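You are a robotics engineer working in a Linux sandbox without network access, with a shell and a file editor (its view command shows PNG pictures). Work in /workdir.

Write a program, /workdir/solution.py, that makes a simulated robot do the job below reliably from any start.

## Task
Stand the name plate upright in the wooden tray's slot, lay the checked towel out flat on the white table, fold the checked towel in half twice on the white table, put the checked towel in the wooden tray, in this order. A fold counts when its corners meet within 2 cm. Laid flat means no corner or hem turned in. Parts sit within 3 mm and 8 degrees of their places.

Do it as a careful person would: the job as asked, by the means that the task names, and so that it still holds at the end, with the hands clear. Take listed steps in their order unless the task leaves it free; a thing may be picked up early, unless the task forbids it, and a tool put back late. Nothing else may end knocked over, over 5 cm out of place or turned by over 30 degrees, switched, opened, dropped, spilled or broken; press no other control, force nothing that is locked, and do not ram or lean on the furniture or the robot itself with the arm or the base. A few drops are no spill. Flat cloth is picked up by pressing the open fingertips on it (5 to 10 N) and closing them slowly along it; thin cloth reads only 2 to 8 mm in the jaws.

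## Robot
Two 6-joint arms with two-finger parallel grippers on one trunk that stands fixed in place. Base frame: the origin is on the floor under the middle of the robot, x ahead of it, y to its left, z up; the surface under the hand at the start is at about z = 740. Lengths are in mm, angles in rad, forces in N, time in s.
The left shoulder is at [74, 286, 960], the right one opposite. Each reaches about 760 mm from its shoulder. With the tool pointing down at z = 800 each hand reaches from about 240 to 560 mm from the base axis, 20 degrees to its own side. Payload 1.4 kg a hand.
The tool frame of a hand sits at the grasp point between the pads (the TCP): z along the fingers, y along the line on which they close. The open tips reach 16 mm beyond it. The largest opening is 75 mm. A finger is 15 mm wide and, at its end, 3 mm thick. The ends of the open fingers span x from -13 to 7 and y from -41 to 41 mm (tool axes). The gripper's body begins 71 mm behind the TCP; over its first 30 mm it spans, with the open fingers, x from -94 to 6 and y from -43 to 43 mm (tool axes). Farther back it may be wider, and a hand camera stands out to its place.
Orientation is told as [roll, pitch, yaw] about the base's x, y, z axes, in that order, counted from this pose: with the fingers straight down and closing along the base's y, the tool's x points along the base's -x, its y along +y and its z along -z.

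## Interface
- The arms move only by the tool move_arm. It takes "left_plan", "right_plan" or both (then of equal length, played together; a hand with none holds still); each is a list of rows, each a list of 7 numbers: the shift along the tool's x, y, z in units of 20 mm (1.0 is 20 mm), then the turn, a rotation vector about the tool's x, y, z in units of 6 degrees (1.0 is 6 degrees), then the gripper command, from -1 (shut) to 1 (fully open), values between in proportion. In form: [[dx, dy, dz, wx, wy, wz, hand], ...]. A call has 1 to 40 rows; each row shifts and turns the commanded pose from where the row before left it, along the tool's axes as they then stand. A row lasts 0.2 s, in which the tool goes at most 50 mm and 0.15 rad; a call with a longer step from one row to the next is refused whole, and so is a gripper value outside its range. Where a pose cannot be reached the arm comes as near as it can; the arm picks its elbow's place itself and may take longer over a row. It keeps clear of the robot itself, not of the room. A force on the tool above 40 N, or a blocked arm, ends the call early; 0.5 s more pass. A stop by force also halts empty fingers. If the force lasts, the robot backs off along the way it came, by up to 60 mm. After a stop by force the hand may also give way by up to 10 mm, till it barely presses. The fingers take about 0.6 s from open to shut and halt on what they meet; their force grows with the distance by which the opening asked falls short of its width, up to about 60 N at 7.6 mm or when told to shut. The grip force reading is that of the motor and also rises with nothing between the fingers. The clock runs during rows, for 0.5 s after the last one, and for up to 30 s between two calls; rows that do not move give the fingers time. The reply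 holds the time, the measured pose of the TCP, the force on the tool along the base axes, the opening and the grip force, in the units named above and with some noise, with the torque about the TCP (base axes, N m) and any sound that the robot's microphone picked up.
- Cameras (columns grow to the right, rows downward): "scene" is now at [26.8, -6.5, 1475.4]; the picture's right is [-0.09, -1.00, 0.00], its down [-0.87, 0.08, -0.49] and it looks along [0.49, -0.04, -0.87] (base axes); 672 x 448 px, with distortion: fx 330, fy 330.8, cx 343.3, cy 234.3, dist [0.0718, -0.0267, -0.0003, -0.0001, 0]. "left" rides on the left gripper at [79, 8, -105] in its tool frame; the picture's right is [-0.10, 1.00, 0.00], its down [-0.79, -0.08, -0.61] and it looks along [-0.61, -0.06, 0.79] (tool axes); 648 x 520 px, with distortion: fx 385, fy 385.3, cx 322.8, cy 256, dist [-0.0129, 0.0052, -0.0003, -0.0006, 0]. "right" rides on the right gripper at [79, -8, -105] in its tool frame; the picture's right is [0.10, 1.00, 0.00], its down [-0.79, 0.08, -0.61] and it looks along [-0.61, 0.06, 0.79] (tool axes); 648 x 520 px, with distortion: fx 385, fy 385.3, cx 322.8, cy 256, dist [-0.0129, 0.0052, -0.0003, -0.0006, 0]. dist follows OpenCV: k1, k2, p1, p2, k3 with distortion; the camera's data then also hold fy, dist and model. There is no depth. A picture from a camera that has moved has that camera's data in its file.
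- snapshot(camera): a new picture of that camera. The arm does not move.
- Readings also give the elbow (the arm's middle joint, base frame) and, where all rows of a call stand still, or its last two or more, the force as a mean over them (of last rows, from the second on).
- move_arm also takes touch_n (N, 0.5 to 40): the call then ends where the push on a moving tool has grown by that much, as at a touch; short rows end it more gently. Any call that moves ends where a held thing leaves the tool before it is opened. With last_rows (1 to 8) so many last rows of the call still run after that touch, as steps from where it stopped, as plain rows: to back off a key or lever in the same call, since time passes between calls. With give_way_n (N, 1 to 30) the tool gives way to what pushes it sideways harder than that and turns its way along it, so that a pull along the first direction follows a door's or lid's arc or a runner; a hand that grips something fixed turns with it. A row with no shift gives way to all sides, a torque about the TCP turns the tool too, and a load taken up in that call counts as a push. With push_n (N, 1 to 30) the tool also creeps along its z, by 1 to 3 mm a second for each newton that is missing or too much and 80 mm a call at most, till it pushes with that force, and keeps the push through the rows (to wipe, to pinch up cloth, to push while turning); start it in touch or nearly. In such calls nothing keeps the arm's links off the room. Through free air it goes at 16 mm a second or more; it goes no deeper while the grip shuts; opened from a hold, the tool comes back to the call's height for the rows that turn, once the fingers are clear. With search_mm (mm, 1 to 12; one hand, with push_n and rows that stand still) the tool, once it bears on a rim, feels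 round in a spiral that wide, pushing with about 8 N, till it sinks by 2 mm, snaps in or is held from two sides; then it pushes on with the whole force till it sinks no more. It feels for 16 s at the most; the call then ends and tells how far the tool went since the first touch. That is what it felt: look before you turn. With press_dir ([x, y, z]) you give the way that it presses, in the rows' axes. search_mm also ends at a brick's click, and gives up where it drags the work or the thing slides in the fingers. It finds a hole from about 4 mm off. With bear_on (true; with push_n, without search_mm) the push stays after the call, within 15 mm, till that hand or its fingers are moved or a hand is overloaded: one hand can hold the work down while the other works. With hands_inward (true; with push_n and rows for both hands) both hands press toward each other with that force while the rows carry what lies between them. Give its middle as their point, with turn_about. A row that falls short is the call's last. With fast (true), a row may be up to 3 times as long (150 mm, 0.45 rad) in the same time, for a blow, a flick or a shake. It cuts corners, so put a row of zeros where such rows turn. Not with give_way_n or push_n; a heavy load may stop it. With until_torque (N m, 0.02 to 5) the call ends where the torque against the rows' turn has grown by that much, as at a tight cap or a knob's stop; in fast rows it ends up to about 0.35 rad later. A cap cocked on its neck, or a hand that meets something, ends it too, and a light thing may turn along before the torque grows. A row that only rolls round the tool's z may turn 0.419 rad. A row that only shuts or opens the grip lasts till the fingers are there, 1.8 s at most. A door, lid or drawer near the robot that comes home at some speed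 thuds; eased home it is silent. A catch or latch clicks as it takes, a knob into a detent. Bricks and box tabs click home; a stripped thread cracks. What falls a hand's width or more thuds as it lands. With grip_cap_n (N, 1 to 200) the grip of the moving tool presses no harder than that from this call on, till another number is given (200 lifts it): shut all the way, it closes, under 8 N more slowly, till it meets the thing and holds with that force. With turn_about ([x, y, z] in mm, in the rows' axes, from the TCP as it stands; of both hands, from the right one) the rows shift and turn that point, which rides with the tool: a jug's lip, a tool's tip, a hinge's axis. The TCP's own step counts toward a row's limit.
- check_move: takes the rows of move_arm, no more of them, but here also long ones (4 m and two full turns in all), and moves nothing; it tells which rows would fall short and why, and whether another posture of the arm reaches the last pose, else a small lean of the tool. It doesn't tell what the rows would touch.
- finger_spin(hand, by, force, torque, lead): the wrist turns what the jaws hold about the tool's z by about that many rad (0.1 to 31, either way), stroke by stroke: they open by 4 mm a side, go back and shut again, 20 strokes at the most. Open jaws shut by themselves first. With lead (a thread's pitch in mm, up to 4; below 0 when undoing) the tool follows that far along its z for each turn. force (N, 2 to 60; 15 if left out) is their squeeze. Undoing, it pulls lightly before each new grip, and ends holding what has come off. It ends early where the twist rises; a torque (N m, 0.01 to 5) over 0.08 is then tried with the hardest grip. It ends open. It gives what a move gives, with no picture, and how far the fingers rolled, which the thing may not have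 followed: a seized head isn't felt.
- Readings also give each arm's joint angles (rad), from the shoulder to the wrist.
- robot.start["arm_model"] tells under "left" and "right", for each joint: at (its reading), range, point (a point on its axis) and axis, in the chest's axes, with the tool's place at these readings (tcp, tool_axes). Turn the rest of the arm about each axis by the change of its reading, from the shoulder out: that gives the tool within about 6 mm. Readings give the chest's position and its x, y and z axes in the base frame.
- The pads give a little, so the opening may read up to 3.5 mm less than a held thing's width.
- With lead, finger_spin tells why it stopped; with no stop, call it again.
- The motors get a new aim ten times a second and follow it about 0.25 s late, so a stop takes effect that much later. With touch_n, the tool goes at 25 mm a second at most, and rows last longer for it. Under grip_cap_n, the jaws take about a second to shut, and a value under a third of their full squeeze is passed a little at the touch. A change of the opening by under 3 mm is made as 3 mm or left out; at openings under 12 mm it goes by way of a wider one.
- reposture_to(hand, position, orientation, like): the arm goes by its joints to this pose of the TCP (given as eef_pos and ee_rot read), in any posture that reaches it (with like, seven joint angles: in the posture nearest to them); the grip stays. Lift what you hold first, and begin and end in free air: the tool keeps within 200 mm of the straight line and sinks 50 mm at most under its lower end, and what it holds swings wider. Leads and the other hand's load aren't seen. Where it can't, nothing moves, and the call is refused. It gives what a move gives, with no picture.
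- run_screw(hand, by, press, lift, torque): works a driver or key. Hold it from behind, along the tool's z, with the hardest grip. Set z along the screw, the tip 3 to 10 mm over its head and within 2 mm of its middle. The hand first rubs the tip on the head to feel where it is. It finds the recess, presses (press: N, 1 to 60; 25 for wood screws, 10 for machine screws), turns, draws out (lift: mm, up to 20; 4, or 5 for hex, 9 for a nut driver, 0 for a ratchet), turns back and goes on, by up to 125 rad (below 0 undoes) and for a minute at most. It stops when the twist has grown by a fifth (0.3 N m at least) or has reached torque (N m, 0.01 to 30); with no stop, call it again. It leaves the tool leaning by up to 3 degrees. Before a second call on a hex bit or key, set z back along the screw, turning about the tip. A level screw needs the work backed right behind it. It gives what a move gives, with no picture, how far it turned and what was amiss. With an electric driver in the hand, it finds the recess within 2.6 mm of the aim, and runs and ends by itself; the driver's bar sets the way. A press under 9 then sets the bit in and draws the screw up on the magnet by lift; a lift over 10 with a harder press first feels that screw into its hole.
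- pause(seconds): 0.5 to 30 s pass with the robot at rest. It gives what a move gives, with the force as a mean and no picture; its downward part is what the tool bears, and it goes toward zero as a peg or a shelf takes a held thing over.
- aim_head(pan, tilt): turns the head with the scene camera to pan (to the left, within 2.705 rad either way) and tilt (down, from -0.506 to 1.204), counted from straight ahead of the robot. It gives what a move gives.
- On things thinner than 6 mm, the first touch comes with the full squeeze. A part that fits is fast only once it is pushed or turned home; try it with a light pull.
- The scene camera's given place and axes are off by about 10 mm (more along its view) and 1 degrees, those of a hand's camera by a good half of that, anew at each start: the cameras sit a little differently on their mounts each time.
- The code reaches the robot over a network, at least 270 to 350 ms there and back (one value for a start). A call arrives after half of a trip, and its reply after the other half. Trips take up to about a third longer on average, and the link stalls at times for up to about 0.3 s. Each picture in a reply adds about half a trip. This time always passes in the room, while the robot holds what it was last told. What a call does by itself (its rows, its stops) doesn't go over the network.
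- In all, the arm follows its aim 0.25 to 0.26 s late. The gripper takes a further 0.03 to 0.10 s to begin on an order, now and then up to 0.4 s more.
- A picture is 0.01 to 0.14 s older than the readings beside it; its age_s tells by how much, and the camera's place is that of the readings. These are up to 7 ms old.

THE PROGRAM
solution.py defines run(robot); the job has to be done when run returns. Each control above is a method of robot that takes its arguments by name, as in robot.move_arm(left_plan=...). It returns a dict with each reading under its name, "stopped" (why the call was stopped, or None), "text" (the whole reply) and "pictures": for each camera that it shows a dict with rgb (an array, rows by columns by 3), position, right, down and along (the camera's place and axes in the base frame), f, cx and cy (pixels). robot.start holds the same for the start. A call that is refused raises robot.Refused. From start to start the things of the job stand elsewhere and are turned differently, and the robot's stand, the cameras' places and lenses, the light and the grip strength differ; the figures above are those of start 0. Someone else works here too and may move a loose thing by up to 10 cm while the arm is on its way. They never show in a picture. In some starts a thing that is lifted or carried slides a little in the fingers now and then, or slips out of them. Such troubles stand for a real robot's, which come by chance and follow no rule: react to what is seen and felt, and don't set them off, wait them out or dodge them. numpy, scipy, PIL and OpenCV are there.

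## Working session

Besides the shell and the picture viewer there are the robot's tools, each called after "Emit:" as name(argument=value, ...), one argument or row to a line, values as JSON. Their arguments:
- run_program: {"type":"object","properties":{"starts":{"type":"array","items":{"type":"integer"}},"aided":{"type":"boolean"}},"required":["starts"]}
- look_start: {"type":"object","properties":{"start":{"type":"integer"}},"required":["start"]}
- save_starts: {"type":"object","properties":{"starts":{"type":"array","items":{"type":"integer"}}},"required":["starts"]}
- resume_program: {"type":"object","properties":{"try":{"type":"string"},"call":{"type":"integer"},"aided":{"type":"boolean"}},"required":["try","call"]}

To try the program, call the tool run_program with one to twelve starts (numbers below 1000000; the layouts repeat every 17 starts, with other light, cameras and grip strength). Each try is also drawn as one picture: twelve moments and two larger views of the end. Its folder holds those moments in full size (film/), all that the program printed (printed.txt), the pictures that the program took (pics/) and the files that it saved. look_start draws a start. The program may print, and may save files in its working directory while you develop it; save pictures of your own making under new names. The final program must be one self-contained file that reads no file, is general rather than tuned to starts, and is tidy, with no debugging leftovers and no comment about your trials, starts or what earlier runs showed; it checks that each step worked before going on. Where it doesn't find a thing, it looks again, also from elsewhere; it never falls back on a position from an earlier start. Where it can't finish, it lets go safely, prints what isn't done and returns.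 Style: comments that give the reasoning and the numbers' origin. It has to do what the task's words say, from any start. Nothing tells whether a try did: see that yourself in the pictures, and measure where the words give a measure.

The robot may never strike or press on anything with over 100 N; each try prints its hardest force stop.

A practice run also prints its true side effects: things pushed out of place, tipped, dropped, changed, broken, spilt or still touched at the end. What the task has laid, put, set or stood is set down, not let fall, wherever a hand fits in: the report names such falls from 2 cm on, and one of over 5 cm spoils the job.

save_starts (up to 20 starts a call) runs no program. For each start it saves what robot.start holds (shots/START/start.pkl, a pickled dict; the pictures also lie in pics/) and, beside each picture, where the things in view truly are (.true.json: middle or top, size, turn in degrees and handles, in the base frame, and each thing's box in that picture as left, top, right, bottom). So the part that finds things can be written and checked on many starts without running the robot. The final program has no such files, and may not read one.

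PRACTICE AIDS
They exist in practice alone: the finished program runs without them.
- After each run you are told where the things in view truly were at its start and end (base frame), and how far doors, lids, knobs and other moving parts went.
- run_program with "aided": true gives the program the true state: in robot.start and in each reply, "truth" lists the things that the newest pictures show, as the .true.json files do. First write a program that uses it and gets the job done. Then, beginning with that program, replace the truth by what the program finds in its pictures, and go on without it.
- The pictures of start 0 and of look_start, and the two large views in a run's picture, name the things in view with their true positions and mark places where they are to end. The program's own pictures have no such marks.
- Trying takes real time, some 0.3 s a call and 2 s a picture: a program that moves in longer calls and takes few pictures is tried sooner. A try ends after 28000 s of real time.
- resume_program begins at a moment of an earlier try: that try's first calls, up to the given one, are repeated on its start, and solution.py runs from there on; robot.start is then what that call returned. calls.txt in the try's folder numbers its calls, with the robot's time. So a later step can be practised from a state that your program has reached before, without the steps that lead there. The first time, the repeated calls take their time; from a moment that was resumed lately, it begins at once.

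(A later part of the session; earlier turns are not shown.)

```bash
cd /workdir; cat src/a_core.py; cat src/dev.py
```

```text
from collections import namedtuple

import numpy as np
import cv2
from scipy import ndimage, optimize
from scipy.spatial.transform import Rotation

HANDS = ("left", "right")
SIDE = {"left": 1.0, "right": -1.0}
OTHER = {"left": "right", "right": "left"}
UP = np.array([0.0, 0.0, 1.0])
TABLE_Z = 740.0                       # given height of the work surface
TIP = 16.0                            # the fingertips reach this far beyond the TCP
OPEN_MM = 75.0
DOWN = np.diag([-1.0, 1.0, -1.0])     # tool axes at roll = pitch = yaw = 0
HAND_HULL = np.array([(x, y, z) for y in (-50, 50) for x, z in ((-94, -71), (6, -71), (50, -90), (100, -100))])  # body, camera


class Trouble(Exception):
    """A step cannot be done."""


# ---------------------------------------------------------------- geometry

def vec(*v):
    return np.array(v, float)


def norm(v):
    return float(np.linalg.norm(v))


def unit(v):
    return np.asarray(v, float) / max(norm(v), 1e-9)


def at_height(p, z):
    return vec(p[0], p[1], z)


def heading(v):
    return float(np.arctan2(v[1], v[0]))


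def along(angle):
    return vec(np.cos(angle), np.sin(angle), 0.0)


def wrap(angle, period=2 * np.pi):
    return (angle + period / 2) % period - period / 2


def rot(v):
    return Rotation.from_rotvec(v).as_matrix()


def rotvec(R):
    return Rotation.from_matrix(R).as_rotvec()


def tool_down(yaw, lean=0.0, roll=0.0):
    """Fingers down with the hand camera looking toward yaw; lean swings the fingertips
    that way (about the closing line), roll swings them to the left of it."""
    cy, sy, cl, sl, cr, sr = np.cos(yaw), np.sin(yaw), np.cos(lean), np.sin(lean), np.cos(roll), np.sin(roll)
    return (np.array([[cy, -sy, 0], [sy, cy, 0], [0, 0, 1]]) @ np.array([[cl, 0, -sl], [0, 1, 0], [sl, 0, cl]])
            @ np.array([[1, 0, 0], [0, cr, -sr], [0, sr, cr]]) @ DOWN)


# ---------------------------------------------------------------- arm kinematics

class Arm:
    """Closed-form kinematics; the lengths and limits are taken from the robot's arm_model.
    Joints here: azimuth, shoulder, elbow, wrist pitch, wrist side tilt, roll."""

    def __init__(self, model, chest):
        point, axis = np.array(model["point"]) + chest, np.array(model["axis"])
        at, limits = np.array(model["at"]), np.array(model["range"])
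        self.base = at_height(point[0], point[1][2])
        self.offset = norm(point[1] - self.base)
        self.upper, self.fore = norm(point[3] - point[1]), norm(point[4] - point[3])
        self.crank = at[1] + at[3] - np.arccos((point[4] - point[3])[2] / self.fore)
        wrist = point[6] + axis[6] * ((point[5] - point[6]) @ axis[6])
        self.link = norm(wrist - point[4])
        self.tcp = np.array(model["tool_axes"]) @ (np.array(model["tcp"]) + chest - wrist)
        self.limits = np.array([[-2.5, 2.5], limits[1], limits[3], limits[4],
                                limits[5] - np.pi / 2, limits[6]])
        self.error = np.zeros(6)
        self.floor = lambda points: TABLE_Z          # how high the things under these points are

    def points(self, q):
        """Shoulder, elbow, wrist pitch joint and wrist centre."""
        out = along(q[0])
        pts = [self.base + self.offset * out]
        for length, a in ((self.upper, q[1]), (self.fore, q[1] + q[2] - self.crank),
                          (self.link, q[1] + q[2] + q[3])):
            pts.append(pts[-1] + length * (out * np.sin(a) + UP * np.cos(a)))
        return pts

    def pose(self, q):
        R = self.axes(q[0], q[1] + q[2] + q[3], q[4], q[5])
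        return self.points(q)[3] + R @ self.tcp, R

    @staticmethod
    def axes(azimuth, pitch, side, roll):
        return rot(UP * azimuth) @ Rotation.from_euler("YXZ", [pitch, side, roll]).as_matrix()

    def angles(self, p, R):
        """The inverse of axes."""
        azimuth = heading(p - R @ self.tcp - self.base)
        c, s = np.cos(azimuth), np.sin(azimuth)
        M = np.array([[c, s, 0], [-s, c, 0], [0, 0, 1]]) @ R
        return vec(azimuth, np.arctan2(M[0, 2], M[2, 2]) % (2 * np.pi),
                   -np.arcsin(np.clip(M[1, 2], -1, 1)), np.arctan2(M[1, 0], M[1, 1]))

    def true(self, p, R, sign=1.0):
        """Where the hand is when it reads (p, R): each joint's reading is off by a steady angle."""
        q = self.joints(p, R)
        return (p, R) if q is None else self.pose(q + sign * self.error)

    def read(self, p, R):
        return self.true(p, R, -1.0)

    def joints(self, p, R):
        """The elbow-up solution, or None beyond the arm's length."""
        w = p - R @ self.tcp - self.base
        azimuth, pitch, side, roll = self.angles(p, R)
        r = np.hypot(w[0], w[1]) - self.offset - self.link * np.sin(pitch)
        z = w[2] - self.link * np.cos(pitch)
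        bend = (r * r + z * z - self.upper ** 2 - self.fore ** 2) / (2 * self.upper * self.fore)
        if abs(bend) >= 1:
            return None
        bend = np.arccos(bend)
        shoulder = np.arctan2(r, z) - np.arctan2(self.fore * np.sin(bend), self.upper + self.fore * np.cos(bend))
        elbow = bend + self.crank
        return vec(azimuth, shoulder, elbow, pitch - shoulder - elbow, side, roll)

    def margin(self, p, R):
        """Rad left to the nearest joint limit; a nearly straight elbow counts as one."""
        q = self.joints(p, R)
        if q is None:
            return -1.0
        q = q - self.error
        return float(min((q - self.limits[:, 0]).min(), (self.limits[:, 1] - q).min(),
                         q[2] - self.crank - 0.3))

    def fits(self, p, R, margin=0.1):
        hull = p + HAND_HULL @ R.T
        return (hull[:, 2] - self.floor(hull)).min() > 12 and self.margin(p, R) > margin

    def reach(self, tip, yaw, lean=0.0, on_table=False, slew=90):
        """The pose with the fingertips at tip that is nearest to the wished lean and yaw, slew degrees off at the
        most. On the table both tips must be level, and beyond 38 degrees of lean the camera would touch."""
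        leans = np.arange(-22, 39, 4) if on_table else np.arange(-10, 91, 8)
        rolls = [0] if on_table else np.arange(-60, 61, 10)
        grid = np.radians([(t, l, r) for t in np.arange(-slew, slew + 1, 5 if on_table else 10) for l in leans for r in rolls])
        grid = np.vstack([[0, lean, 0], grid])
        cost = (9 if on_table else 1) * grid[:, 0] ** 2 + (grid[:, 1] - lean) ** 2 + 1.5 * grid[:, 2] ** 2
        for turn, tilt, roll in grid[np.argsort(cost, kind="stable")]:
            R = tool_down(yaw + turn, tilt, roll)
            p = tip - TIP * R[:, 2]
            if self.fits(p, R) and (not on_table or self.margin(p + 60 * UP, R) > 0.05):
                return p, R
        return None

    def hold(self, tip, yaw):
        """The same for a hand that carries cloth. It gains reach by swinging its fingers away from the
        robot, if possible about the base's y, which doesn't twist a hem held between both hands."""
        outward = heading(tip - self.base)
        grid = np.array([(tilt, share * outward, turn) for tilt in np.radians(np.arange(-35, 100, 5))
                         for share in (0, 0.35, 0.7, 1) for turn in np.radians(np.arange(-180, 180, 15))])
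        cost = 0.3 * grid[:, 0] ** 2 + 2 * (grid[:, 1] * np.sin(grid[:, 0])) ** 2 + grid[:, 2] ** 2
        for tilt, way, turn in grid[np.argsort(cost, kind="stable")]:
            R = rot(tilt * along(way - np.pi / 2)) @ tool_down(yaw + turn)
            p = tip - TIP * R[:, 2]
            if self.fits(p, R, 0.12):
                return p, R
        return None


# ---------------------------------------------------------------- cameras

class View:
    """A picture with the pinhole model of its camera (R: right, down, along as columns)."""

    def __init__(self, picture, camera="scene"):
        self.camera, self.tool, self.opening = camera, None, OPEN_MM
        self.rgb = np.ascontiguousarray(picture["rgb"][:, :, :3]).astype(np.uint8)
        self.K = np.array([[picture["f"], 0, picture["cx"]],
                           [0, picture.get("fy", picture["f"]), picture["cy"]], [0, 0, 1.0]])
        self.dist = np.array(picture.get("dist", np.zeros(5)), float)
        axes = np.array([picture["right"], picture["down"], picture["along"]], float).T
        self.R = Rotation.from_matrix(axes).as_matrix()
        self.p = np.array(picture["position"], float)
        self.given = self.p, self.R

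    def hues(self, blur=0.8):
        """log(R/G) and log(G/B): shadows hardly change these."""
        f = cv2.GaussianBlur(self.rgb.astype(np.float32), (0, 0), blur) + 4
        return np.log(f[..., 0] / f[..., 1]), np.log(f[..., 1] / f[..., 2])

    def hidden(self):
        """The pixels that a hand camera's own fingers and gripper cover, with a margin."""
        mask = np.zeros(self.rgb.shape[:2], np.uint8)
        if self.tool is not None:
            p, R = self.tool
            for side in (-1, 1):
                finger = [(x, side * (self.opening / 2 + y), z) for x, y, z in
                          ((7, 0, 16), (7, 3, 16), (-13, 0, 16), (7, 27, -50), (-50, 0, -60), (7, 0, -75), (7, 20, -75))]
                cv2.fillConvexPoly(mask, cv2.convexHull(self.project(p + finger @ R.T).astype(np.int32)), 1)
            mask[int(self.project(p + R @ vec(6, 0, -64))[1]):] = 1
        return cv2.dilate(mask, np.ones((13, 13), np.uint8)) > 0

    def inside(self, pixels, margin=0):
        rows, columns = self.rgb.shape[:2]
        return ((pixels >= margin) & (pixels <= vec(columns - 1, rows - 1) - margin)).all(-1)

    def project(self, points):
        points = np.asarray(points, float)
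        c = (points - self.p) @ self.R
        depth = np.maximum(c[..., 2], 1e-3)
        x, y = c[..., 0] / depth, c[..., 1] / depth
        r2 = np.minimum(x * x + y * y, 2.2)       # the lens polynomial holds only within the picture
        k1, k2, p1, p2, k3 = self.dist[:5]
        gain = 1 + r2 * (k1 + r2 * (k2 + r2 * k3))
        u = x * gain + 2 * p1 * x * y + p2 * (r2 + 2 * x * x)
        v = y * gain + p1 * (r2 + 2 * y * y) + 2 * p2 * x * y
        return np.stack([self.K[0, 0] * u + self.K[0, 2], self.K[1, 1] * v + self.K[1, 2]], -1)

    def rays(self, pixels):
        pixels = np.asarray(pixels, float)
        flat = cv2.undistortPoints(pixels.reshape(-1, 1, 2), self.K, self.dist).reshape(-1, 2)
        d = np.c_[flat, np.ones(len(flat))] @ self.R.T
        return (d / np.linalg.norm(d, axis=1, keepdims=True)).reshape(pixels.shape[:-1] + (3,))

    def on_level(self, pixels, z):
        d = self.rays(pixels)
        return self.p + d * ((z - self.p[2]) / np.minimum(d[..., 2], -1e-3))[..., None]


# ---------------------------------------------------------------- motion

ROW_MM, ROW_RAD = 20.0, np.radians(6.0)      # the units of a move_arm row


class Body:
    """Moves the arms to poses in the base frame. Rows are relative, so the commanded pose
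    (aim) is kept here; it differs from the measured one when a hand presses on something."""

    def __init__(self, robot):
        self.robot, self.now = robot, robot.start
        chest = np.array(self.now["chest position"], float)
        self.arm = {h: Arm(robot.start["arm_model"][h], chest) for h in HANDS}
        self.grip = {h: 1.0 for h in HANDS}
        self.told = {h: self.reading(h) for h in HANDS}
        self.mount = {camera: np.zeros(6) for camera in ("scene",) + HANDS}    # shift and turn, camera axes
        self.seat = {}                                                         # hand cameras, tool axes
        for hand in HANDS:
            view, (p, R) = View(robot.start["pictures"][hand]), self.reading(hand)
            self.seat[hand] = R.T @ (view.p - p), R.T @ view.R

    def reading(self, hand):
        R = Rotation.from_euler("xyz", self.now[hand + "_ee_rot"]).as_matrix() @ DOWN
        return np.array(self.now[hand + "_eef_pos"], float), R

    def pose(self, hand):
        return self.arm[hand].true(*self.reading(hand))

    def aim(self, hand):
        return self.arm[hand].true(*self.told[hand])

    def tip(self, hand):
        p, R = self.pose(hand)
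        return p + TIP * R[:, 2]

    def width(self, hand):
        return float(self.now[hand + "_grip_width"])

    def look(self, camera):
        view = View(self.robot.snapshot(camera=camera)["pictures"][camera], camera)
        if camera in HANDS:
            view.opening = self.width(camera)
        return self.correct(view)

    def correct(self, view):
        """Puts the view's camera where it truly is; a hand's view also gets the tool's pose."""
        p, R = view.given
        if view.camera in HANDS:
            shift, turn = self.seat[view.camera]
            view.tool = self.arm[view.camera].true(p - R @ turn.T @ shift, R @ turn.T)
            p, R = view.tool[0] + view.tool[1] @ shift, view.tool[1] @ turn
        mount = self.mount[view.camera]
        view.p, view.R = p + R @ mount[:3], R @ rot(mount[3:])
        return view

    def play(self, paths, **options):
        """paths: for each hand a list of (position, axes, grip), one for each row."""
        count = max(len(path) for path in paths.values())
        paths = {h: [(*self.arm[h].read(p, R), grip) for p, R, grip in path] for h, path in paths.items()}
        plans, last = {h: [] for h in paths}, dict(self.told)
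        for k in range(count):
            ends = {h: path[min(k, len(path) - 1)] for h, path in paths.items()}
            parts = max(max(norm(p - last[h][0]) / 49, norm(rotvec(last[h][1].T @ R)) / 0.148)
                        for h, (p, R, _) in ends.items())       # a row goes 50 mm and 0.15 rad at the most
            parts /= 3 if options.get("fast") else 1
            for hand, (*end, grip) in ends.items():
                for p, R in self.route(hand, last[hand], end, int(parts) + 1, False):
                    p0, R0 = last[hand]
                    row = np.r_[R0.T @ (p - p0) / ROW_MM, rotvec(R0.T @ R) / ROW_RAD, np.clip(grip, -1, 1)]
                    plans[hand].append([float(x) for x in row])
                    last[hand] = p, R
        for first in range(0, max(map(len, plans.values())), 40):
            part = {hand + "_plan": rows[first:first + 40] for hand, rows in plans.items()}
            self.now = self.robot.move_arm(**part, **options)
            for hand in plans:
                self.grip[hand] = part[hand + "_plan"][-1][6]
            if self.now["stopped"]:
                break
        stopped = self.now["stopped"]
        for hand, path in paths.items():
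            p, R = self.reading(hand)
            astray = norm(p - path[-1][0]) > 35 or norm(rotvec(R.T @ path[-1][1])) > 0.12
            self.told[hand] = (p, R) if self.now["stopped"] or astray else path[-1][:2]
            stopped = stopped or (astray and "fell short")
        return stopped

    def settle(self, hands):
        """For hands in free air. A row that falls a little short ends its call unnoticed, and all later
        rows are off by as much; friction alone leaves 7 mm and 1.2 degrees. An absolute move sets that right."""
        for hand in hands:
            (p, R), (aim, axes) = self.reading(hand), self.told[hand]
            if norm(p - aim) > 9 or norm(rotvec(R.T @ axes)) > 0.025:
                print("  settle", hand[0], "%.0f %.1f" % (norm(p - aim), np.degrees(norm(rotvec(R.T @ axes)))))
                try:
                    self.now = self.robot.reposture_to(
                        hand=hand, position=aim.tolist(), like=list(self.now[hand + "_joint angles"]),
                        orientation=Rotation.from_matrix(axes @ DOWN).as_euler("xyz").tolist())
                except self.robot.Refused:
                    self.told[hand] = p, R

    def route(self, hand, start, goal, count, by_joints):
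        """count poses from start to goal, on a straight line or evenly in the joints."""
        arm = self.arm[hand]
        steps = np.arange(1, count + 1) / count
        if by_joints:
            q0, q1 = arm.joints(*start), arm.joints(*goal)
            if q0 is not None and q1 is not None:
                return [arm.pose(q0 + s * (q1 - q0)) for s in steps]
        turn = rotvec(start[1].T @ goal[1])
        return [(start[0] + s * (goal[0] - start[0]), start[1] @ rot(s * turn)) for s in steps]

    def move(self, goals, step=40.0, by_joints=False, grip=None, rest=0, **options):
        """goals: for each hand a pose or a list of poses, passed together, at step mm a row."""
        goals = {h: g if isinstance(g, list) else [g] for h, g in goals.items()}
        last = {h: self.aim(h) for h in goals}
        paths = {h: [] for h in goals}
        for k in range(max(len(g) for g in goals.values())):
            ends = {h: g[min(k, len(g) - 1)] for h, g in goals.items()}
            count = 1
            while True:
                legs = {h: self.route(h, last[h], ends[h], count, by_joints) for h in goals}
                over = max(max(norm(b[0] - a[0]) / step, norm(rotvec(a[1].T @ b[1])) / 0.14)
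                           for h, leg in legs.items() for a, b in zip([last[h]] + leg, leg))
                if over <= 1.0:
                    break
                count = max(count + 1, int(count * over))
            for h, leg in legs.items():
                paths[h] += [(p, R, self.grip[h] if grip is None else grip) for p, R in leg]
            last = ends
        return self.play({h: path + path[-1:] * rest for h, path in paths.items()}, **options)

    def approach(self, hand, goal, back, distances):
        """Nears goal by way of these distances along back. Friction leaves the hand a few mm off its aim,
        by a lag that changes little while no joint turns back; each step makes up for most of the lag read."""
        self.move({hand: (goal[0] + distances[0] * back, goal[1])}, step=6, rest=1)
        for before, distance in zip(distances, distances[1:]):
            (p, R), (aim, axes) = self.pose(hand), self.aim(hand)
            lag = goal[0] + before * back - p
            self.move({hand: (aim + 0.75 * lag + (distance - before) * back, goal[1] @ R.T @ axes)}, step=6, rest=1)

    def jaws(self, hands, grip, rows=4, rest=2, **options):
        """Brings the fingers to grip over that many rows while the arms stand still."""
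        paths = {}
        for hand in hands:
            values = list(np.linspace(self.grip[hand], grip, rows + 1)[1:]) + [grip] * rest
            paths[hand] = [(*self.aim(hand), g) for g in values]
        return self.play(paths, **options)


def opening(mm):
    """The gripper command for that opening."""
    return 2.0 * mm / OPEN_MM - 1.0


# ---- development aids
import time as _time, pickle as _pickle
np.set_printoptions(precision=1, suppress=True, linewidth=220)
rad = np.radians
import builtins as _b
say = _b.print
if __name__ == '<run_path>':
    def print(*a, **k):
        with open('log.txt', 'a') as f: _b.print(*a, **k, file=f)


class Spy:
    def __init__(self, robot, verbose=True):
        self._r = robot; self.start = robot.start; self.Refused = robot.Refused; self.n = 0; self.truth = robot.start.get('truth'); self.v = verbose
        self.log = []
        self.last = robot.start

    def __getattr__(self, name):
        f = getattr(self._r, name)
        def call(**k):
            t0 = _time.time()
            r = f(**k); self.n += 1
            if r.get('truth'): self.truth = r['truth']
            if 'left_eef_pos' in r: self.last = r
            if name == 'snapshot':
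                rec = dict(pic=r['pictures'][k['camera']], truth=r.get('truth'), cam=k['camera'], state={a: b for a, b in self.last.items() if a not in ('pictures', 'text', 'truth', 'arm_model')})
                rec['pic'] = dict(rec['pic']); rec['png'] = cv2.imencode('.png', rec['pic'].pop('rgb')[:, :, ::-1])[1].tobytes()
                _pickle.dump(rec, open('s%03d_%s.pkl' % (self.n, k['camera']), 'wb'))
                if self.v: print('#%d snap %s' % (self.n, k['camera']))
            elif name == 'move_arm' and self.v:
                s = ''
                for h in HANDS:
                    if h + '_plan' in k:
                        s += ' %s n%d p%s r%s F%s w%.1f g%.0f' % (h[0], len(k[h + '_plan']), np.array(r[h + '_eef_pos']), np.degrees(r[h + '_ee_rot']), np.array(r[h + '_wrist_force']), r[h + '_grip_width'], r[h + '_grip_force'])
                extra = [l for l in r['text'].split('\n') if not l.startswith(('stopped', 'time', 'left_', 'right_', 'left joints', 'right joints', 'chest', 'head'))]
                print('#%d t%.1f%s %s %s real %.1f' % (self.n, r['time'], s, (r['stopped'] or '')[:90], extra or '', _time.time() - t0))
            return r
        return call

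    def thing(self, name):
        for t in self.truth or []:
            if t['name'] == name: return t


def dev_pinch(body, h, pose, felt=(0, 0, 0, 0)):
    t = body.robot.thing('checked towel'); p = pose[0] + TIP * pose[1][:, 2]
    d = np.linalg.norm(np.array(t['own_corners'])[:, :2] - p[:2], axis=1) if t else np.zeros(1)
    print('#%d %s %d,%d y%d w%.1f c%d d%.0f r%.1f M%.2f z%.0f F%.0f' % (body.robot.n, h[0], p[0], p[1], np.degrees(wrap(heading(pose[1][:, 1]) - np.pi / 2)), body.width(h), d.argmin(), d.min(), *felt))


def dev_state(body, sheets):
    t = body.robot.thing('checked towel'); s = sheets[0] if sheets else None
    print('#%d t%.0f open %s' % (body.robot.n, body.now['time'], t and '%s(%s)' % (t['lies_open'], ','.join('%d' % (c[2] - 741) for c in t['own_corners']))), [len(x.members) for x in sheets[:3]],
          s and '%s faults %d slack %.0f' % (' '.join('%.2f' % c.flaw for c in s.corners), s.faults().sum(), s.slack()))
    if body.now['time'] > LIMIT: raise Trouble('time')


def dev_fold(body, frame, seen, sheet):
    t = body.robot.thing('checked towel'); c = np.array(t['own_corners']) if t else np.zeros((4, 3))
    print('#%d t%.0f FOLD' % (body.robot.n, body.now['time']), frame[:2].round(), np.degrees(frame[2]).round(), seen.round(), sheet and len(sheet.members), 'true',
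          ' '.join('%d,%d,%d' % (*into(frame, q), q[2] - 741) for q in c), 'gaps', [int(norm(c[a] - c[b])) for a, b in ((0, 1), (2, 3), (0, 3), (1, 2), (0, 2), (1, 3))])


LIMIT = 1e9


def resumed(robot, cal):
    r = Spy(robot, False); s = Station.__new__(Station); b = s.body = Body.__new__(Body); s.robot = b.robot = r
    b.now = r.pause(seconds=0.5); A = np.array
    b.arm = {h: Arm(ARM_MODEL[h], A(b.now["chest position"], float)) for h in HANDS}
    for h in HANDS: b.arm[h].error = A(cal['error'][h])
    b.grip = {h: 1.0 if b.width(h) > 60 else opening(b.width(h)) if b.width(h) > 8 else -1.0 for h in HANDS}
    b.told = {h: b.reading(h) for h in HANDS}
    b.mount = {c: A(m) for c, m in cal['mount'].items()}; b.seat = {h: (A(p), A(R)) for h, (p, R) in cal['seat'].items()}
    s.tray, s.table, s.near = A(cal['tray']), tuple(A(cal['table'])), 'right'
    save_cal(s)
    return r, s


def save_cal(s):
    _pickle.dump((s.tray, s.body.mount, {h: s.body.arm[h].error for h in HANDS}, s.table), open('cal.pkl', 'wb'))


def blame(e):
    import traceback
    print(type(e).__name__, ' '.join('%s:%d' % (x.name, x.lineno) for x in traceback.extract_tb(e.__traceback__)[1:]), e)


ARM_MODEL = {'left': {'at': [0.77405, 0.30491, 0.0, 1.56032, 1.27357, 1.57446, 0.77004], 'range': [[-2.58309, 3.01942], [-1.53589, 2.05949], [0.0, 0.0], [0.03491, 3.05433], [-1.53589, 1.53589], [0.03491, 3.10669], [-2.05949, 2.05949]], 'point': [[60.0, 300.0, -40.9], [74.3, 286.0, 0.0], [74.3, 286.0, 0.0], [131.0, 230.6, 251.8], [311.1, 54.5, 238.1], [339.5, 26.8, 164.2], [311.4, 54.4, 128.8]], 'axis': [[0.0, 0.0, -1.0], [0.6991, 0.715, 0.0], [0.0, 0.0, 0.0], [0.6991, 0.715, 0.0], [0.6991, 0.715, 0.0], [0.715, -0.6991, 0.0028], [-0.0046, -0.0007, 1.0]], 'slides': [False, False, False, False, False, False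, False], 'tcp': [268.0, 54.7, -2.4], 'tool_axes': [[-1.0, 0.004, -0.0046], [0.004, 1.0, 0.0007], [0.0046, 0.0007, -1.0]]}, 'right': {'at': [0.46565, 0.14364, 0.0, 1.60727, 1.38876, 1.56661, 0.46408], 'range': [[-2.58309, 3.01942], [-1.53589, 2.05949], [0.0, 0.0], [0.03491, 3.05433], [-1.53589, 1.53589], [0.03491, 3.10669], [-2.05949, 2.05949]], 'point': [[60.0, -300.0, -40.9], [77.9, -291.0, 0.0], [77.9, -291.0, 0.0], [111.6, -274.0, 261.3], [336.6, -161.0, 276.4], [372.0, -143.2, 202.5], [336.7, -160.8, 167.1]], 'axis': [[0.0, 0.0, 1.0], [-0.4491, 0.8935, 0.0], [0.0, 0.0, 0.0], [-0.4491, 0.8935, 0.0], [-0.4491, 0.8935, 0.0], [-0.8935, -0.4491, -0.0021], [0.0, 0.0046, -1.0]], 'slides': [False, False, False, False, False, False, False], 'tcp': [292.7, -160.2, 36.1], 'tool_axes': [[-1.0, -0.0016, 0.0], [-0.0016, 1.0, 0.0046], [0.0, 0.0046, -1.0]]}}


V = {}


def dev_look(body, frame):
    body.look('scene'); dev_fold(body, frame, vec(0, 0), None)
```

```bash
cd /workdir; cat src/d_towel.py; cat src/l_flat.py
```

```text
# ---------------------------------------------------------------- seeing the table and the towel

TABLE_SIZE = vec(590, 1070)       # as measured, like the towel's size
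CHECK = 20.0                      # the towel is 22 by 16 checks
TOWEL = vec(440, 320)
CLOTH_Z = TABLE_Z + 1.5
RES = 2.0                         # mm a pixel in top views, about the scene camera's resolution


def level_grid(low, high):
    x, y = np.meshgrid(np.arange(low[0], high[0], RES), np.arange(low[1], high[1], RES), indexing="ij")
    return np.stack([x, y, np.full_like(x, CLOTH_Z)], -1)


def find_table(view, tray):
    """The table top's (low, high) corners. It stands square to the robot, so each edge is a line with a
    gradient nearly all along it. The stand hides the near edge, which follows from the depth."""
    grid = level_grid((200, -1100), (1100, 1100))
    x, y = grid[:, 0, 0], grid[0, :, 1]
    red, yellow = view.hues(0.5)
    layers = [sample(image, view.project(grid)) for image in (np.log(view.rgb[..., 1] + np.float32(10)), 3 * red, 3 * yellow)]

    def edges(axis, part):
        slopes = [ndimage.gaussian_filter(layer, np.roll((2, 6), axis), order=np.roll((1, 0), axis)) for layer in layers]
        return np.percentile(np.linalg.norm(slopes, axis=0)[part], 20, axis=1 - axis)

    back = edges(0, np.s_[:, np.abs(y - tray[1] + np.sign(tray[1]) * 250) < 300]) * (np.abs(x - tray[0] - 300) < 180)
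    far = x[np.argmax(back > 0.7 * back.max())]
    sides = edges(1, (x > far - 400) & (x < far - 15))
    pairs = sides * np.interp(y + TABLE_SIZE[1], y, ndimage.maximum_filter1d(sides, 21), right=0)
    right = y[np.argmax(pairs * (np.abs(y + TABLE_SIZE[1] / 2 - tray[1]) < TABLE_SIZE[1] / 2 - 70))]
    return vec(far - TABLE_SIZE[0], right), vec(far, right + TABLE_SIZE[1])


class Top:
    """The table from above, in units of the towel's red ink; the white checks look like the table."""

    def __init__(self, view, table, tray):
        self.low = table[0] - 30
        grid = level_grid(self.low, table[1] + 30)
        self.points, pixels = grid[..., :2], view.project(grid)
        behind = view.on_level(pixels, RIM_Z + 30)
        on_tray = [(np.abs(into(tray, p)) < TRAY_HALF + (25, 8)).all(-1) for p in (grid, behind)]
        self.seen = (view.inside(pixels, 2) & (sample(view.hidden().astype(np.float32), pixels) < 0.5) &
                     (sample(view.rgb[..., 0], pixels) > 28) & ~on_tray[0] & ~on_tray[1] &
                     ((self.points > table[0] - 5) & (self.points < table[1] + 5)).all(-1))
        red = sample(view.hues(0.5)[0], pixels)
        # Against the table, log(R/G) measures 0.27 more on pink checks and 0.93 more on red ones.
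        ink = np.interp(red - np.percentile(red[self.seen], 20), (0.03, 0.27, 0.5, 0.93), (0, 1, 1.5, 2))
        self.ink = (ink * self.seen).astype(np.float32)
        self.cloth = self.outline()

    def outline(self):
        """The patch that holds the most red checks, with the white ones filled in."""
        inked = cv2.morphologyEx((self.ink > 0.7).astype(np.uint8), cv2.MORPH_OPEN, np.ones((3, 3), np.uint8))
        closed = cv2.morphologyEx(inked, cv2.MORPH_CLOSE, cv2.getStructuringElement(cv2.MORPH_ELLIPSE, (21, 21)))
        labels, _ = ndimage.label(ndimage.binary_fill_holes(closed))
        reds = np.bincount(labels.ravel(), ((self.ink > 1.6) & (labels > 0)).ravel())
        return (labels == reds.argmax()) & (reds.max() > 100)

    def share(self):
        return self.cloth.sum() * RES ** 2 / TOWEL.prod()

    def at(self, points, image=None):
        image = self.ink if image is None else image.astype(np.float32)
        return sample(image, ((points - self.low) / RES)[..., ::-1])

    def inner(self, depth):
        """The points that lie at least that deep inside the outline."""
        return self.points[cv2.distanceTransform(self.cloth.astype(np.uint8), cv2.DIST_L2, 5) * RES >= depth]

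    def bare(self, clearance):
        """The points with nothing but table that far round them."""
        free = (self.seen & ~self.cloth).astype(np.uint8)
        return self.points[cv2.distanceTransform(free, cv2.DIST_L2, 5) * RES >= clearance]

    def offset(self, other, point, guess, radius, reach):
        """Where the cloth that lies round point here lies in the other view: the shift, within reach of
        guess, and how alike the two then look (0 to 1)."""
        half, more = int(radius / RES), int(reach / RES)
        patch, window = (point + cells((-n, -n), (n + 1, n + 1)) * RES for n in (half, half + more))
        ours, weight = self.at(patch), self.at(patch, self.seen) * (np.linalg.norm(patch - point, axis=-1) < radius)
        theirs, seen = other.at(window + guess), other.at(window + guess, other.seen)
        sums = [cv2.matchTemplate(np.float32(a * seen), np.float32(b * weight), cv2.TM_CCORR)
                for a, b in ((theirs, ours), (theirs ** 2, 1), (1, ours ** 2))]
        likeness = sums[0] / np.sqrt(np.maximum(sums[1] * sums[2], 1.0))
        best = np.array(np.unravel_index(likeness.argmax(), likeness.shape))
        print("   offset", guess + (best - more) * RES, "%.2f" % likeness.max(), radius)
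        return guess + (best - more) * RES, likeness.max()

    def within(self, tip, reach):
        """The point that lies deepest in the outline within reach of tip: at a corner, on its bisector."""
        depth = cv2.distanceTransform(self.cloth.astype(np.uint8), cv2.DIST_L2, 5)
        depth[np.linalg.norm(self.points - tip, axis=-1) > reach] = 0
        return self.points.reshape(-1, 2)[depth.argmax()] if depth.max() > 0 else tip

    def ends(self, worth, count):
        """The points of the towel, 90 mm or more apart, for which worth, a function of points, is highest."""
        points, found = self.inner(1), []
        while len(points) and len(found) < count:
            found.append(points[np.argmax(worth(points))])
            points = points[np.linalg.norm(points - found[-1], axis=1) > 90]
        return found

    def extent(self, frame, low, high):
        """The box, in that frame, round all ink between low and high; None if there is next to none."""
        points = into(frame, self.points[self.cloth & (self.ink > 0.6)])
        points = points[((points > low) & (points < high)).all(1)]
        return np.percentile(points, (0.5, 99.5), axis=0) + [[-RES / 2], [RES / 2]] if len(points) > 100 else None

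    def grain(self, point):
        """The heading of the threads round point, to a quarter turn: the checks' edges run along them."""
        slopes = as_complex(np.stack(np.gradient(ndimage.gaussian_filter(self.ink, 1)), -1))
        slopes = slopes[self.seen & (np.linalg.norm(self.points - point, axis=-1) < 35)]
        return float(np.angle((np.abs(slopes) * np.exp(4j * np.angle(slopes))).sum()) / 4)

    def reds(self):
        """The middles of the red checks."""
        smooth = ndimage.gaussian_filter(self.ink, 4 / RES)
        peaks = self.points[(smooth == ndimage.maximum_filter(smooth, 9)) & (smooth > 1.35) & self.cloth]
        if not len(peaks):
            return peaks
        around = np.mgrid[-14:15:2, -14:15:2].reshape(2, -1).T
        around = around[np.linalg.norm(around, axis=1) < 15]
        for _ in range(3):
            weights = np.clip(self.at(peaks[:, None] + around) - 1.2, 1e-3, 0.5)
            peaks = peaks + weights @ around / weights.sum(1, keepdims=True)
        return peaks

    def sheets(self, reds=None):
        """The open parts of the towel, the largest first. Each starts from two red checks, if possible with a third at a right angle."""
        reds = self.reds() if reds is None else reds
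        z = as_complex(reds)
        seeds, found, used = [], [], set()
        for i, j in zip(*np.nonzero(np.abs(np.abs(z - z[:, None]) - 2 * CHECK) < 5)):
            step = z[j] - z[i]
            seeds.append((abs(abs(step) - 2 * CHECK) + min(np.abs(z - z[i] - 1j * step).min(), 8), i, np.angle(step)))
        for _, i, angle in sorted(seeds):
            if i not in used:
                found.append(Sheet(self, reds, i, angle))
                used.update(found[-1].members)
        found.sort(key=lambda sheet: -len(sheet.members))
        return [sheet for k, sheet in enumerate(found)
                if all(np.isin(sheet.members, larger.members).mean() < 0.5 for larger in found[:k])]


def as_complex(points):
    return np.asarray(points, float) @ (1, 1j)


def cells(low, high):
    return np.mgrid[low[0]:high[0], low[1]:high[1]].transpose(1, 2, 0)


def on_towel(points):
    return ((points > 0) & (points < TOWEL)).all(-1)


Corner = namedtuple("Corner", "flaw frame")       # frame: (x, y, yaw), with the cloth in its first quadrant
CORNERS = [vec(x * TOWEL[0], y * TOWEL[1], k * np.pi / 2) for k, (x, y) in enumerate(((0, 0), (1, 0), (1, 1), (0, 1)))]
ROUND_CORNER = (cells((-1, -1), (3, 3)).reshape(-1, 2) + 0.5) * CHECK      # 3 by 3 checks and the table next to them
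CLEAN = 0.36        # a corner that lies flat has a flaw of 0.05 to 0.3, one with a check missing over 0.55


class Sheet:
    """An open part of the towel, followed from red check to red check. Places on the cloth are
    counted in mm from corner 0, with x along a long hem."""

    def __init__(self, top, reds, seed, angle):
        self.top, self.turn = top, np.exp(1j * angle)
        self.members, self.on_cloth, self.on_table = [seed], np.zeros((1, 2)), reds[[seed]]
        steps = 2 * CHECK * np.array([(1, 0), (0, 1), (-1, 0), (0, -1)])
        while True:
            nexts, joined = np.unique((self.on_cloth[:, None] + steps).reshape(-1, 2), axis=0, return_counts=True)
            misses = as_complex(reds) - as_complex(self.place(nexts))[:, None]
            back = as_complex(self.on_table)[np.linalg.norm(nexts[:, None] - self.on_cloth, axis=-1).argmin(1)]
            misses /= np.exp(1j * np.angle(back - as_complex(self.place(nexts)) + 1e-9))[:, None]
            # A ridge brings the next check nearer, but hardly takes it aside.
            gaps = np.hypot(misses.real / np.where(misses.real > 0, 2.5, 1), misses.imag) / np.minimum(joined, 1.5)[:, None]
            gaps[:, self.members] = gaps[np.isin(as_complex(nexts), as_complex(self.on_cloth))] = np.inf
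            fits = gaps.min(1) < min(gaps.min() + 1.5, 5.5)       # the surest ones first
            if not fits.any():
                break
            self.members += list(gaps.argmin(1)[fits])
            self.on_cloth, self.on_table = np.vstack([self.on_cloth, nexts[fits]]), reds[self.members]
        self.find_hems()
        self.corners = [Corner(self.flaws(out_of(corner, ROUND_CORNER)), self.frames(corner[:2]) + (0, 0, corner[2]))
                        for corner in CORNERS]

    def frames(self, points):
        """Where these places of the cloth lie and how it is turned there: a rigid fit to the checks near each."""
        m, z, q = as_complex(self.on_cloth), as_complex(self.on_table), as_complex(points)[..., None]
        squares = np.abs(q - m) ** 2
        wide, close = (np.exp((squares.min(-1, keepdims=True) - squares) / (2 * s * s)) for s in (70, 25))
        wide, close = wide / wide.sum(-1, keepdims=True), close / close.sum(-1, keepdims=True)
        turn = (wide * (z - (wide @ z)[..., None]) * np.conj(m - (wide @ m)[..., None])).sum(-1) + 20 * self.turn
        place = close @ z + turn / np.abs(turn) * (q[..., 0] - close @ m)
        return np.stack([place.real, place.imag, np.angle(turn)], -1)

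    def place(self, points):
        return self.frames(points)[..., :2]

    def pattern(self, points):
        """Two sets of stripes add up to 0 (white), 1 (pink) or 2 (red)."""
        return (np.abs(wrap(points - self.on_cloth[0], 2 * CHECK)) < CHECK / 2).sum(-1)

    def find_hems(self):
        """Lays the towel's rectangle at the place that looks most like a corner and takes in most checks."""
        options = []
        for turn in np.arange(4) * np.pi / 2:
            tips = (self.on_cloth[:, None] - out_of(vec(0, 0, turn), (cells((0, 0), (2, 2)) + 0.5) * CHECK).reshape(-1, 2))
            tips = tips.reshape(-1, 2)
            flaws = self.flaws(tips[:, None] + out_of(vec(0, 0, turn), ROUND_CORNER))
            for k in np.argsort(flaws)[:4]:
                for frame in (np.r_[tips[k], turn], np.r_[out_of(np.r_[tips[k], turn], (TOWEL[1], 0)), turn + np.pi / 2]):
                    checks = into(frame, self.on_cloth)       # in doubt, the hem that shows more is the long one
                    options.append((on_towel(checks).sum() - 30 * min(flaws[k], 0.5) - flaws[k] + np.ptp(checks[:, 0]) / 1e4, frame))
        frame = max(options, key=lambda option: option[0])[1]
        self.on_cloth, self.turn = into(frame, self.on_cloth).round(), self.turn * np.exp(1j * frame[2])

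    def errors(self, points, inside, unseen=0.6):
        """How far the ink at these places is from the expected one; a check that is missing is off by 1 or 2."""
        places = self.place(points)
        return np.where(self.top.at(places, self.top.seen) > 0.5,
                        np.abs(self.top.at(places) - self.pattern(points) * inside), unseen)

    def flaws(self, points):
        """The three worst errors round a corner. The fingers often hide the outer checks, which is no flaw by itself."""
        errors = self.errors(points, ROUND_CORNER.min(1) > 0, np.where(ROUND_CORNER.max(1) < 2 * CHECK, 0.47, 0.3))
        return np.sqrt(np.mean(np.sort(errors)[..., -3:] ** 2, -1))

    def faults(self):
        """For each of the towel's checks, whether it is not where it belongs."""
        checks = (cells((0, 0), np.int32(TOWEL / CHECK)) + 0.5) * CHECK
        return self.errors(checks, 1) > 0.6

    def insets(self, k):
        """How far from its two ends the hem that starts at corner k first lies open for three checks, on bare table."""
        count = int(TOWEL[k % 2] / CHECK)
        checks = (cells((0, -1), (count, 3)) + 0.5) * CHECK
        good = (self.errors(out_of(CORNERS[k], checks), checks[..., 1] > 0) < 0.6).all(1)
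        starts = np.flatnonzero(np.convolve(good, np.ones(3), "valid") == 3)
        return CHECK * (vec(starts[0], count - 3 - starts[-1]) if len(starts) else vec(count, count))

    def scale(self):
        """How large a mm of flat cloth shows, along and across: the camera's calibration leaves about 2 percent."""
        steps, runs = self.on_cloth[:, None] - self.on_cloth, np.linalg.norm(self.on_table[:, None] - self.on_table, axis=-1)
        return vec(*(np.median(np.r_[runs[(steps == step).all(-1)] / (2 * CHECK), 1.0]) for step in 2 * CHECK * np.eye(2)))

    def slack(self):
        """By how much the shortest of the four hems is too short: ridges take that up."""
        tips = np.array([corner.frame[:2] for corner in self.corners])
        return float(np.max(np.tile(TOWEL * self.scale(), 2) - np.linalg.norm(np.roll(tips, -1, 0) - tips, axis=1)))

    def white_corner(self):
        return int(np.argmin([self.pattern(out_of(corner, (CHECK / 2, CHECK / 2))) for corner in CORNERS]))
< truncated lines 259-286 >
...e[2] + np.pi / 2 * (1 - axis), frame[2] + np.pi / 4)


def clean_corners(sheets):
    return [corner.frame for sheet in sheets for corner in sheet.corners if corner.flaw < CLEAN]


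def hem_spots(sheet, k, insets):
    """The two grips on the hem that starts at corner k, and how far apart they are on the cloth.
    A flap that is turned in may reach 30 mm farther than it shows."""
    first, last = HEM_GRIP[0] + insets + 30 * (insets > 0)
    span = TOWEL[k % 2] - first - last
    frames = sheet.frames(out_of(CORNERS[k], vec((first, HEM_GRIP[1]), (first + span, HEM_GRIP[1])))) + (0, 0, CORNERS[k][2])
    return [Spot(frame[:2], frame[2] + np.pi / 2, frame[2] + turn) for frame, turn in zip(frames, (np.pi / 4, 3 * np.pi / 4))], span


class Flattening(ClothHands):
    """Looks, does what helps most, and looks again."""

    def run(self):
        self.before, self.stalls, fetched = np.inf, 0, False       # before: the faults before the last pass
        self.cornered = set()                                      # the hands whose last grip was on a true corner
        for _ in range(30):
            top = self.look()
            sheets = top.sheets()
            dev_state(self.body, sheets)
            try:
                if not top.cloth.any():
                    raise Lost
                if sheets and self.stalls < 2 and (result := self.improve(sheets, fetched)):
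                    if result == "flat":
                        return sheets[0]
                else:
                    self.before, self.stalls = np.inf, 0
                    self.open_up(top, sheets, fetched)
                fetched = False
            except OutOfReach as lost:
                blame(lost)
                self.put_down()
                self.stalls += fetched
                fetched = True
                self.fetch(self.look())
            except Lost as lost:
                blame(lost)
                self.put_down()
                self.stalls += 1
        raise Trouble("the towel does not lie flat")

    def improve(self, sheets, fetched):
        """One step with a towel that shows some of a hem: returns "flat", "tried", or None if there is too little."""
        sheet, near = sheets[0], self.room()[0]
        faults, before, self.before = sheet.faults().sum(), self.before, np.inf
        flawed = {k for k in range(4) if sheet.corners[k].flaw > CLEAN}
        if faults <= 6:
            for k in sorted(flawed | {sheet.white_corner(), (sheet.white_corner() + 2) % 4}):
                state = self.brush(sheet, k)
                if state != "open":
                    self.turn_over(sheet, k - k % 2) if state == "tucked" else self.hem_pass(sheet, k - k % 2, vec(0, 0))
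                    return "tried"
            if faults <= 1 + len(flawed) and sheet.slack() < 12:
                if min(corner.frame[0] for corner in sheet.corners) < near:
                    raise OutOfReach
                return "flat"
        options = []
        for part in sheets[:2]:
            for k in (0, 2):
                insets = part.insets(k)
                spots, span = hem_spots(part, k, insets)
                run = spots[1].point - spots[0].point
                if min(span, norm(run)) >= HEM_SPAN and abs(run[0]) < 1.4 * abs(run[1]):
                    reached = self.within_reach(by_hand(spots))
                    if reached or not fetched:
                        options.append((span + 50 * reached - 0.1 * spots[0].point[0], part, k, insets))
        if not options:
            return None
        _, part, k, insets = max(options, key=lambda option: option[0])
        print("  hem", k, insets)
        stalled = faults > 0.75 * before
        if stalled and part is sheet and not insets.any():
            self.turn_over(sheet, 2 - k)
        else:
            self.stalls = self.stalls + 1 if stalled else self.stalls * (before == np.inf)
            self.hem_pass(part, k, insets)
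            self.before = faults
        return "tried"

    def fetch(self, top):
        """Drags the towel within better reach, or back from over the table's edge. Fingertips that only press leave no crease."""
        if not top.cloth.any():
            return
        points, (near, _, y) = top.inner(1), self.room()
        middle, front = points.mean(0), points[:, 0].min()
        shift = vec(near + 35 - front if front < near + 8 else max(415 - middle[0], max(near - 30, 245) - front), y - middle[1])
        shift[1] *= min(1, 40 / abs(shift[1] + 1e-9)) if top.share() < 0.45 and abs(shift[1]) < 330 else 1
        print("  fetch", shift)
        point = points[np.linalg.norm(points - middle - 50 * unit(shift), axis=1).argmin()]
        hand = self.nearer_hand(point + shift / 2)
        try:
            poses = [self.pinch_pose(hand, Spot(place, self.azimuth(hand, point) + np.pi / 2, self.azimuth(hand, point)), 60)
                     for place in (point, point + shift)]
        except OutOfReach:
            return
        self.hover({hand: poses[0]}, 60, opening(60))
        self.body.move({hand: [(p - (self.press_depth(hand, p) - 6) * UP, R) for p, R in poses] +
                        [(poses[1][0] + 60 * UP, poses[1][1])]}, step=12)

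    def inspect(self, hand, top, point, inward):
        """Looks closely at an end of the towel. Returns the frame of an open corner there, the close view, and the
        shift from the scene view to it; frame and shift are None where they don't show."""
        close = self.peer({hand: Spot(point, self.azimuth(hand, point) + np.pi / 2, inward)}, 70)[hand]
        frames = [frame for frame in clean_corners(close.sheets()) if norm(out_of(frame, (28, 28)) - point) < 60]
        shift, likeness = top.offset(close, point, vec(0, 0), 70, 18)
        return min(frames, key=lambda frame: norm(frame[:2] - point), default=None), close, shift if likeness > 0.6 else None

    def take_end(self, hand, top, ends):
        """Pinches the first of these ends that proves to be an open corner, or else the first within reach."""
        plain = None
        for end in ends:
            point = top.within(end, 40)
            inward = heading(point - end)
            try:
                frame, close, shift = self.inspect(hand, top, point, inward)
            except OutOfReach:
                continue
            if frame is not None:       # the hem whose grip turns the wrist least
                ahead = self.azimuth(hand, point) - SIDE[hand] * 0.3
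                print("  corner")
                self.cornered.add(hand)
                return self.pinch({hand: corner_spot(frame, ahead if np.cos(ahead - frame[2] - np.pi / 4) > 0 else ahead + np.pi)})
            if plain is None and shift is not None:
                plain = Spot(point + shift, inward + wrap(close.grain(point + shift) - inward, np.pi / 2), inward)
        if plain is None:
            raise OutOfReach
        if not self.within_reach({hand: plain}):
            plain = plain._replace(closing=plain.closing + np.pi / 2)
        self.cornered.discard(hand)
        self.pinch({hand: plain})

    def open_up(self, top, sheets, fetched):
        """From a heap to a roughly spread towel. It hangs from one corner and is laid down toward that
        hand's side; the other hand takes the end that trails, which is a corner or near one."""
        hand, other = OTHER[self.station.near], self.station.near
        middle, side = top.inner(1).mean(0), SIDE[hand]
        if middle[0] > 475 and not fetched:
            raise OutOfReach
        corners = sorted((frame[:2] for frame in clean_corners(sheets)), key=lambda tip: -side * tip[1])
        self.take_end(hand, top, (corners + top.ends(lambda points: np.linalg.norm(points - middle, axis=1), 3))[:4])
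        x = max(self.room()[0] + 130, 400)
        way = glide(vec(x, -side * 40), vec(x, side * 460), TABLE_Z + 515, LOW_Z)[:5]
        self.carry({hand: [(at_height(self.body.tip(hand), 900), self.inward(hand))] +
                    [(tip, -side * np.pi / 2) for tip in [way[0] + 15 * UP] + way[1:]]})
        for last in (False, True):
            top = self.look()
            dev_state(self.body, top.sheets())
            try:
                if not top.cloth.any():
                    raise Lost
                self.take_end(other, top, top.ends(lambda points: -side * points[:, 1], 1))
                break
            except Lost:
                if last:
                    raise
                self.hover({other: self.body.pose(other)}, 50, 1.0)
        self.spread()
        for _ in range(3):
            if not self.swap():
                break
            self.spread()
        self.let_go(list(self.holds))

    def spread(self):
        """Stretches what the two hands hold and lays it down so that the free side, which comes out best, is the near one."""
        near, _, y = self.room(norm(TOWEL) / 2 + 15)
        span, end = self.stretch(vec(430, y, 1060), 500, both(-90)), max(near + 330, 565)
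        self.carry_pair(glide(vec(end - 335, y), vec(end, y), 1050, TABLE_Z + 35), span, both(-90))

    def swap(self):
        """The spread towel shows further corners. One hand takes such a corner instead of what it holds, if that
        brings the two nearer to holding the ends of a long hem. Returns whether one did."""
        top, options = self.look(), []
        sheets = top.sheets()
        dev_state(self.body, sheets)
        for frame in clean_corners(sheets):
            for hand in HANDS:
                kept = self.body.tip(OTHER[hand])
                off, run = sorted(into(frame, kept))
                on_hem = -70 < off < 110
                # Seen from a corner, the next one is 290 mm off along a short hem and 400 along a long one.
                long = run > (340 if OTHER[hand] in self.cornered else 260)
                spot = corner_spot(frame, heading(kept[:2] - frame[:2]))
                if ((long if on_hem else hand not in self.cornered and run > 220) and SIDE[hand] * (frame[1] - kept[1]) > 60
                        and self.within_reach({hand: spot})):
                    options.append(((hand not in self.cornered, on_hem * run), hand, frame))
        if not options:
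            return False
        _, hand, seen = max(options, key=lambda option: option[0])
        print("  swap", hand, _, self.cornered)
        self.let_go([hand])
        frame, _, shift = self.inspect(hand, top, out_of(seen, (28, 28)), seen[2] + np.pi / 4)
        if frame is None and shift is None:
            return False
        frame = seen + np.r_[shift, 0] if frame is None else frame
        self.pinch({hand: corner_spot(frame, heading(self.body.tip(OTHER[hand])[:2] - frame[:2]))})
        self.cornered.add(hand)
        return True

    def hem_pass(self, sheet, k, insets):
        """Lifts the towel by a long hem, so that whatever is turned in can fall open, and lays it down with the
        same face up: going away from the robot (way = 1) if that is the far hem."""
        spots, span = hem_spots(sheet, k, insets)
        hands = by_hand(spots)
        self.take(hands, sheet.top)
        near, far, y = self.room()
        way = 1 if hands["left"] is spots[1] else -1
        inward, y = both(-90 - 45 * way), y + way * (insets[0] - insets[1]) / 2
        high = TABLE_Z + 17 + min(np.hypot(TOWEL[1] - HEM_GRIP[1], insets.max()), 380)
        span = self.stretch(vec(450, y, high + 15), span + 12, inward)
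        end = max(near + 275, 525) if way > 0 else max(near + 80, 325)
        start = end - 330 if way > 0 else min(far - 60, 700)
        self.carry_pair(glide(vec(start, y), vec(end, y), high, STRIP_Z), span, inward)
        self.set_down(vec(way, 0, 0))

    def set_down(self, out):
        """Lets go of a hem. The strip beyond the fingers hangs along them, so they swing
        outward first: it then lands pointing outward instead of being tucked under."""
        body, goals = self.body, {}
        for hand in self.holds:
            p, R = body.aim(hand)
            tips = p + TIP * R[:, 2], at_height(p + TIP * R[:, 2] + 13 * out, LOW_Z)
            for tilt in np.radians((35, 25, 15)):
                axes = rot(tilt * np.cross(out, UP)) @ tool_down(yaw_of(R))
                poses = [(tip - TIP * axes[:, 2], axes) for tip in tips]
                if hand not in goals and all(body.arm[hand].fits(*pose) for pose in poses):
                    goals[hand] = poses
        if goals:
            body.move(goals, step=20, by_joints=True)
        self.release(dict.fromkeys(HANDS, 32 * out))

    def brush(self, sheet, k):
        """Looks closely at corner k. A small flap is too light to fall open, so the shut fingers stroke it
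        outward and press it down. Returns "open", "brushed" or, if that didn't help, "tucked" (under)."""
        frame, body = sheet.corners[k].frame, self.body
        inward = frame[2] + np.pi / 4
        spot = Spot(out_of(frame, (16, 16)), inward, inward)
        hand = self.nearer_hand(spot.point - sheet.place(TOWEL / 2))
        shifts, views = self.match({hand: spot}, sheet.top)
        before = sheet.tip_ink(k, views[hand], shifts[hand])
        if before > 0.45:
            return "open"
        p, R = self.pinch_pose(hand, shifted(spot, shifts[hand] - 10 * along(inward)[:2]), 60)
        inside = p + 65 * along(inward)
        body.move({hand: (inside + 45 * UP, R)}, grip=-1.0, rest=1)
        body.move({hand: [(inside + 5 * UP, R), (p + 5 * UP, R), (p - 10 * UP, R), (p + 30 * UP, R)]}, step=9)
        close = self.peer({hand: shifted(spot, shifts[hand])}, 30)[hand]
        after = sheet.tip_ink(k, close, sheet.top.offset(close, spot.point, shifts[hand], 70, 14)[0])
        return "tucked" if after < min(before + 0.15, 0.35) else "brushed"

    def turn_over(self, sheet, hem):
        """What is tucked under stays so however the towel is laid down. A fold off the middle brings the
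        underside of that hem into the open, 100 mm wide; a pass from there leaves the towel turned over."""
        near = self.room()[0]
        way = 1 if sheet.place(vec(TOWEL[0] / 2, hem * TOWEL[1] / 2))[0] > sheet.place(TOWEL / 2)[0] else -1
        print("  turn over", hem, way)
        self.fold_along(sheet, TOWEL[1] / 2 + 50 * (1 - hem), way, max(near + 225, 490) if way > 0 else max(near + 50, 310))
        top = self.look()
        reds = top.reds()
        sheets = top.sheets(reds[way * reds[:, 0] < (way * reds[:, 0]).min() + 70]) if len(reds) else []
        dev_state(self.body, sheets)
        if not sheets:
            raise Lost
        sheet = sheets[0]
        hem = min((0, 2), key=lambda k: np.abs(sheet.on_cloth[:, 1] - k * TOWEL[1] / 2).mean())
        insets = sheet.insets(hem)
        for k in range(2):
            if insets[k] <= 3 * CHECK and (sheet.corners[hem + k].flaw > CLEAN or hem + k == sheet.white_corner()):
                self.brush(sheet, hem + k)
                insets[k] = 0
        if hem_spots(sheet, hem, insets)[1] >= HEM_SPAN:
            self.hem_pass(sheet, hem, insets)
```

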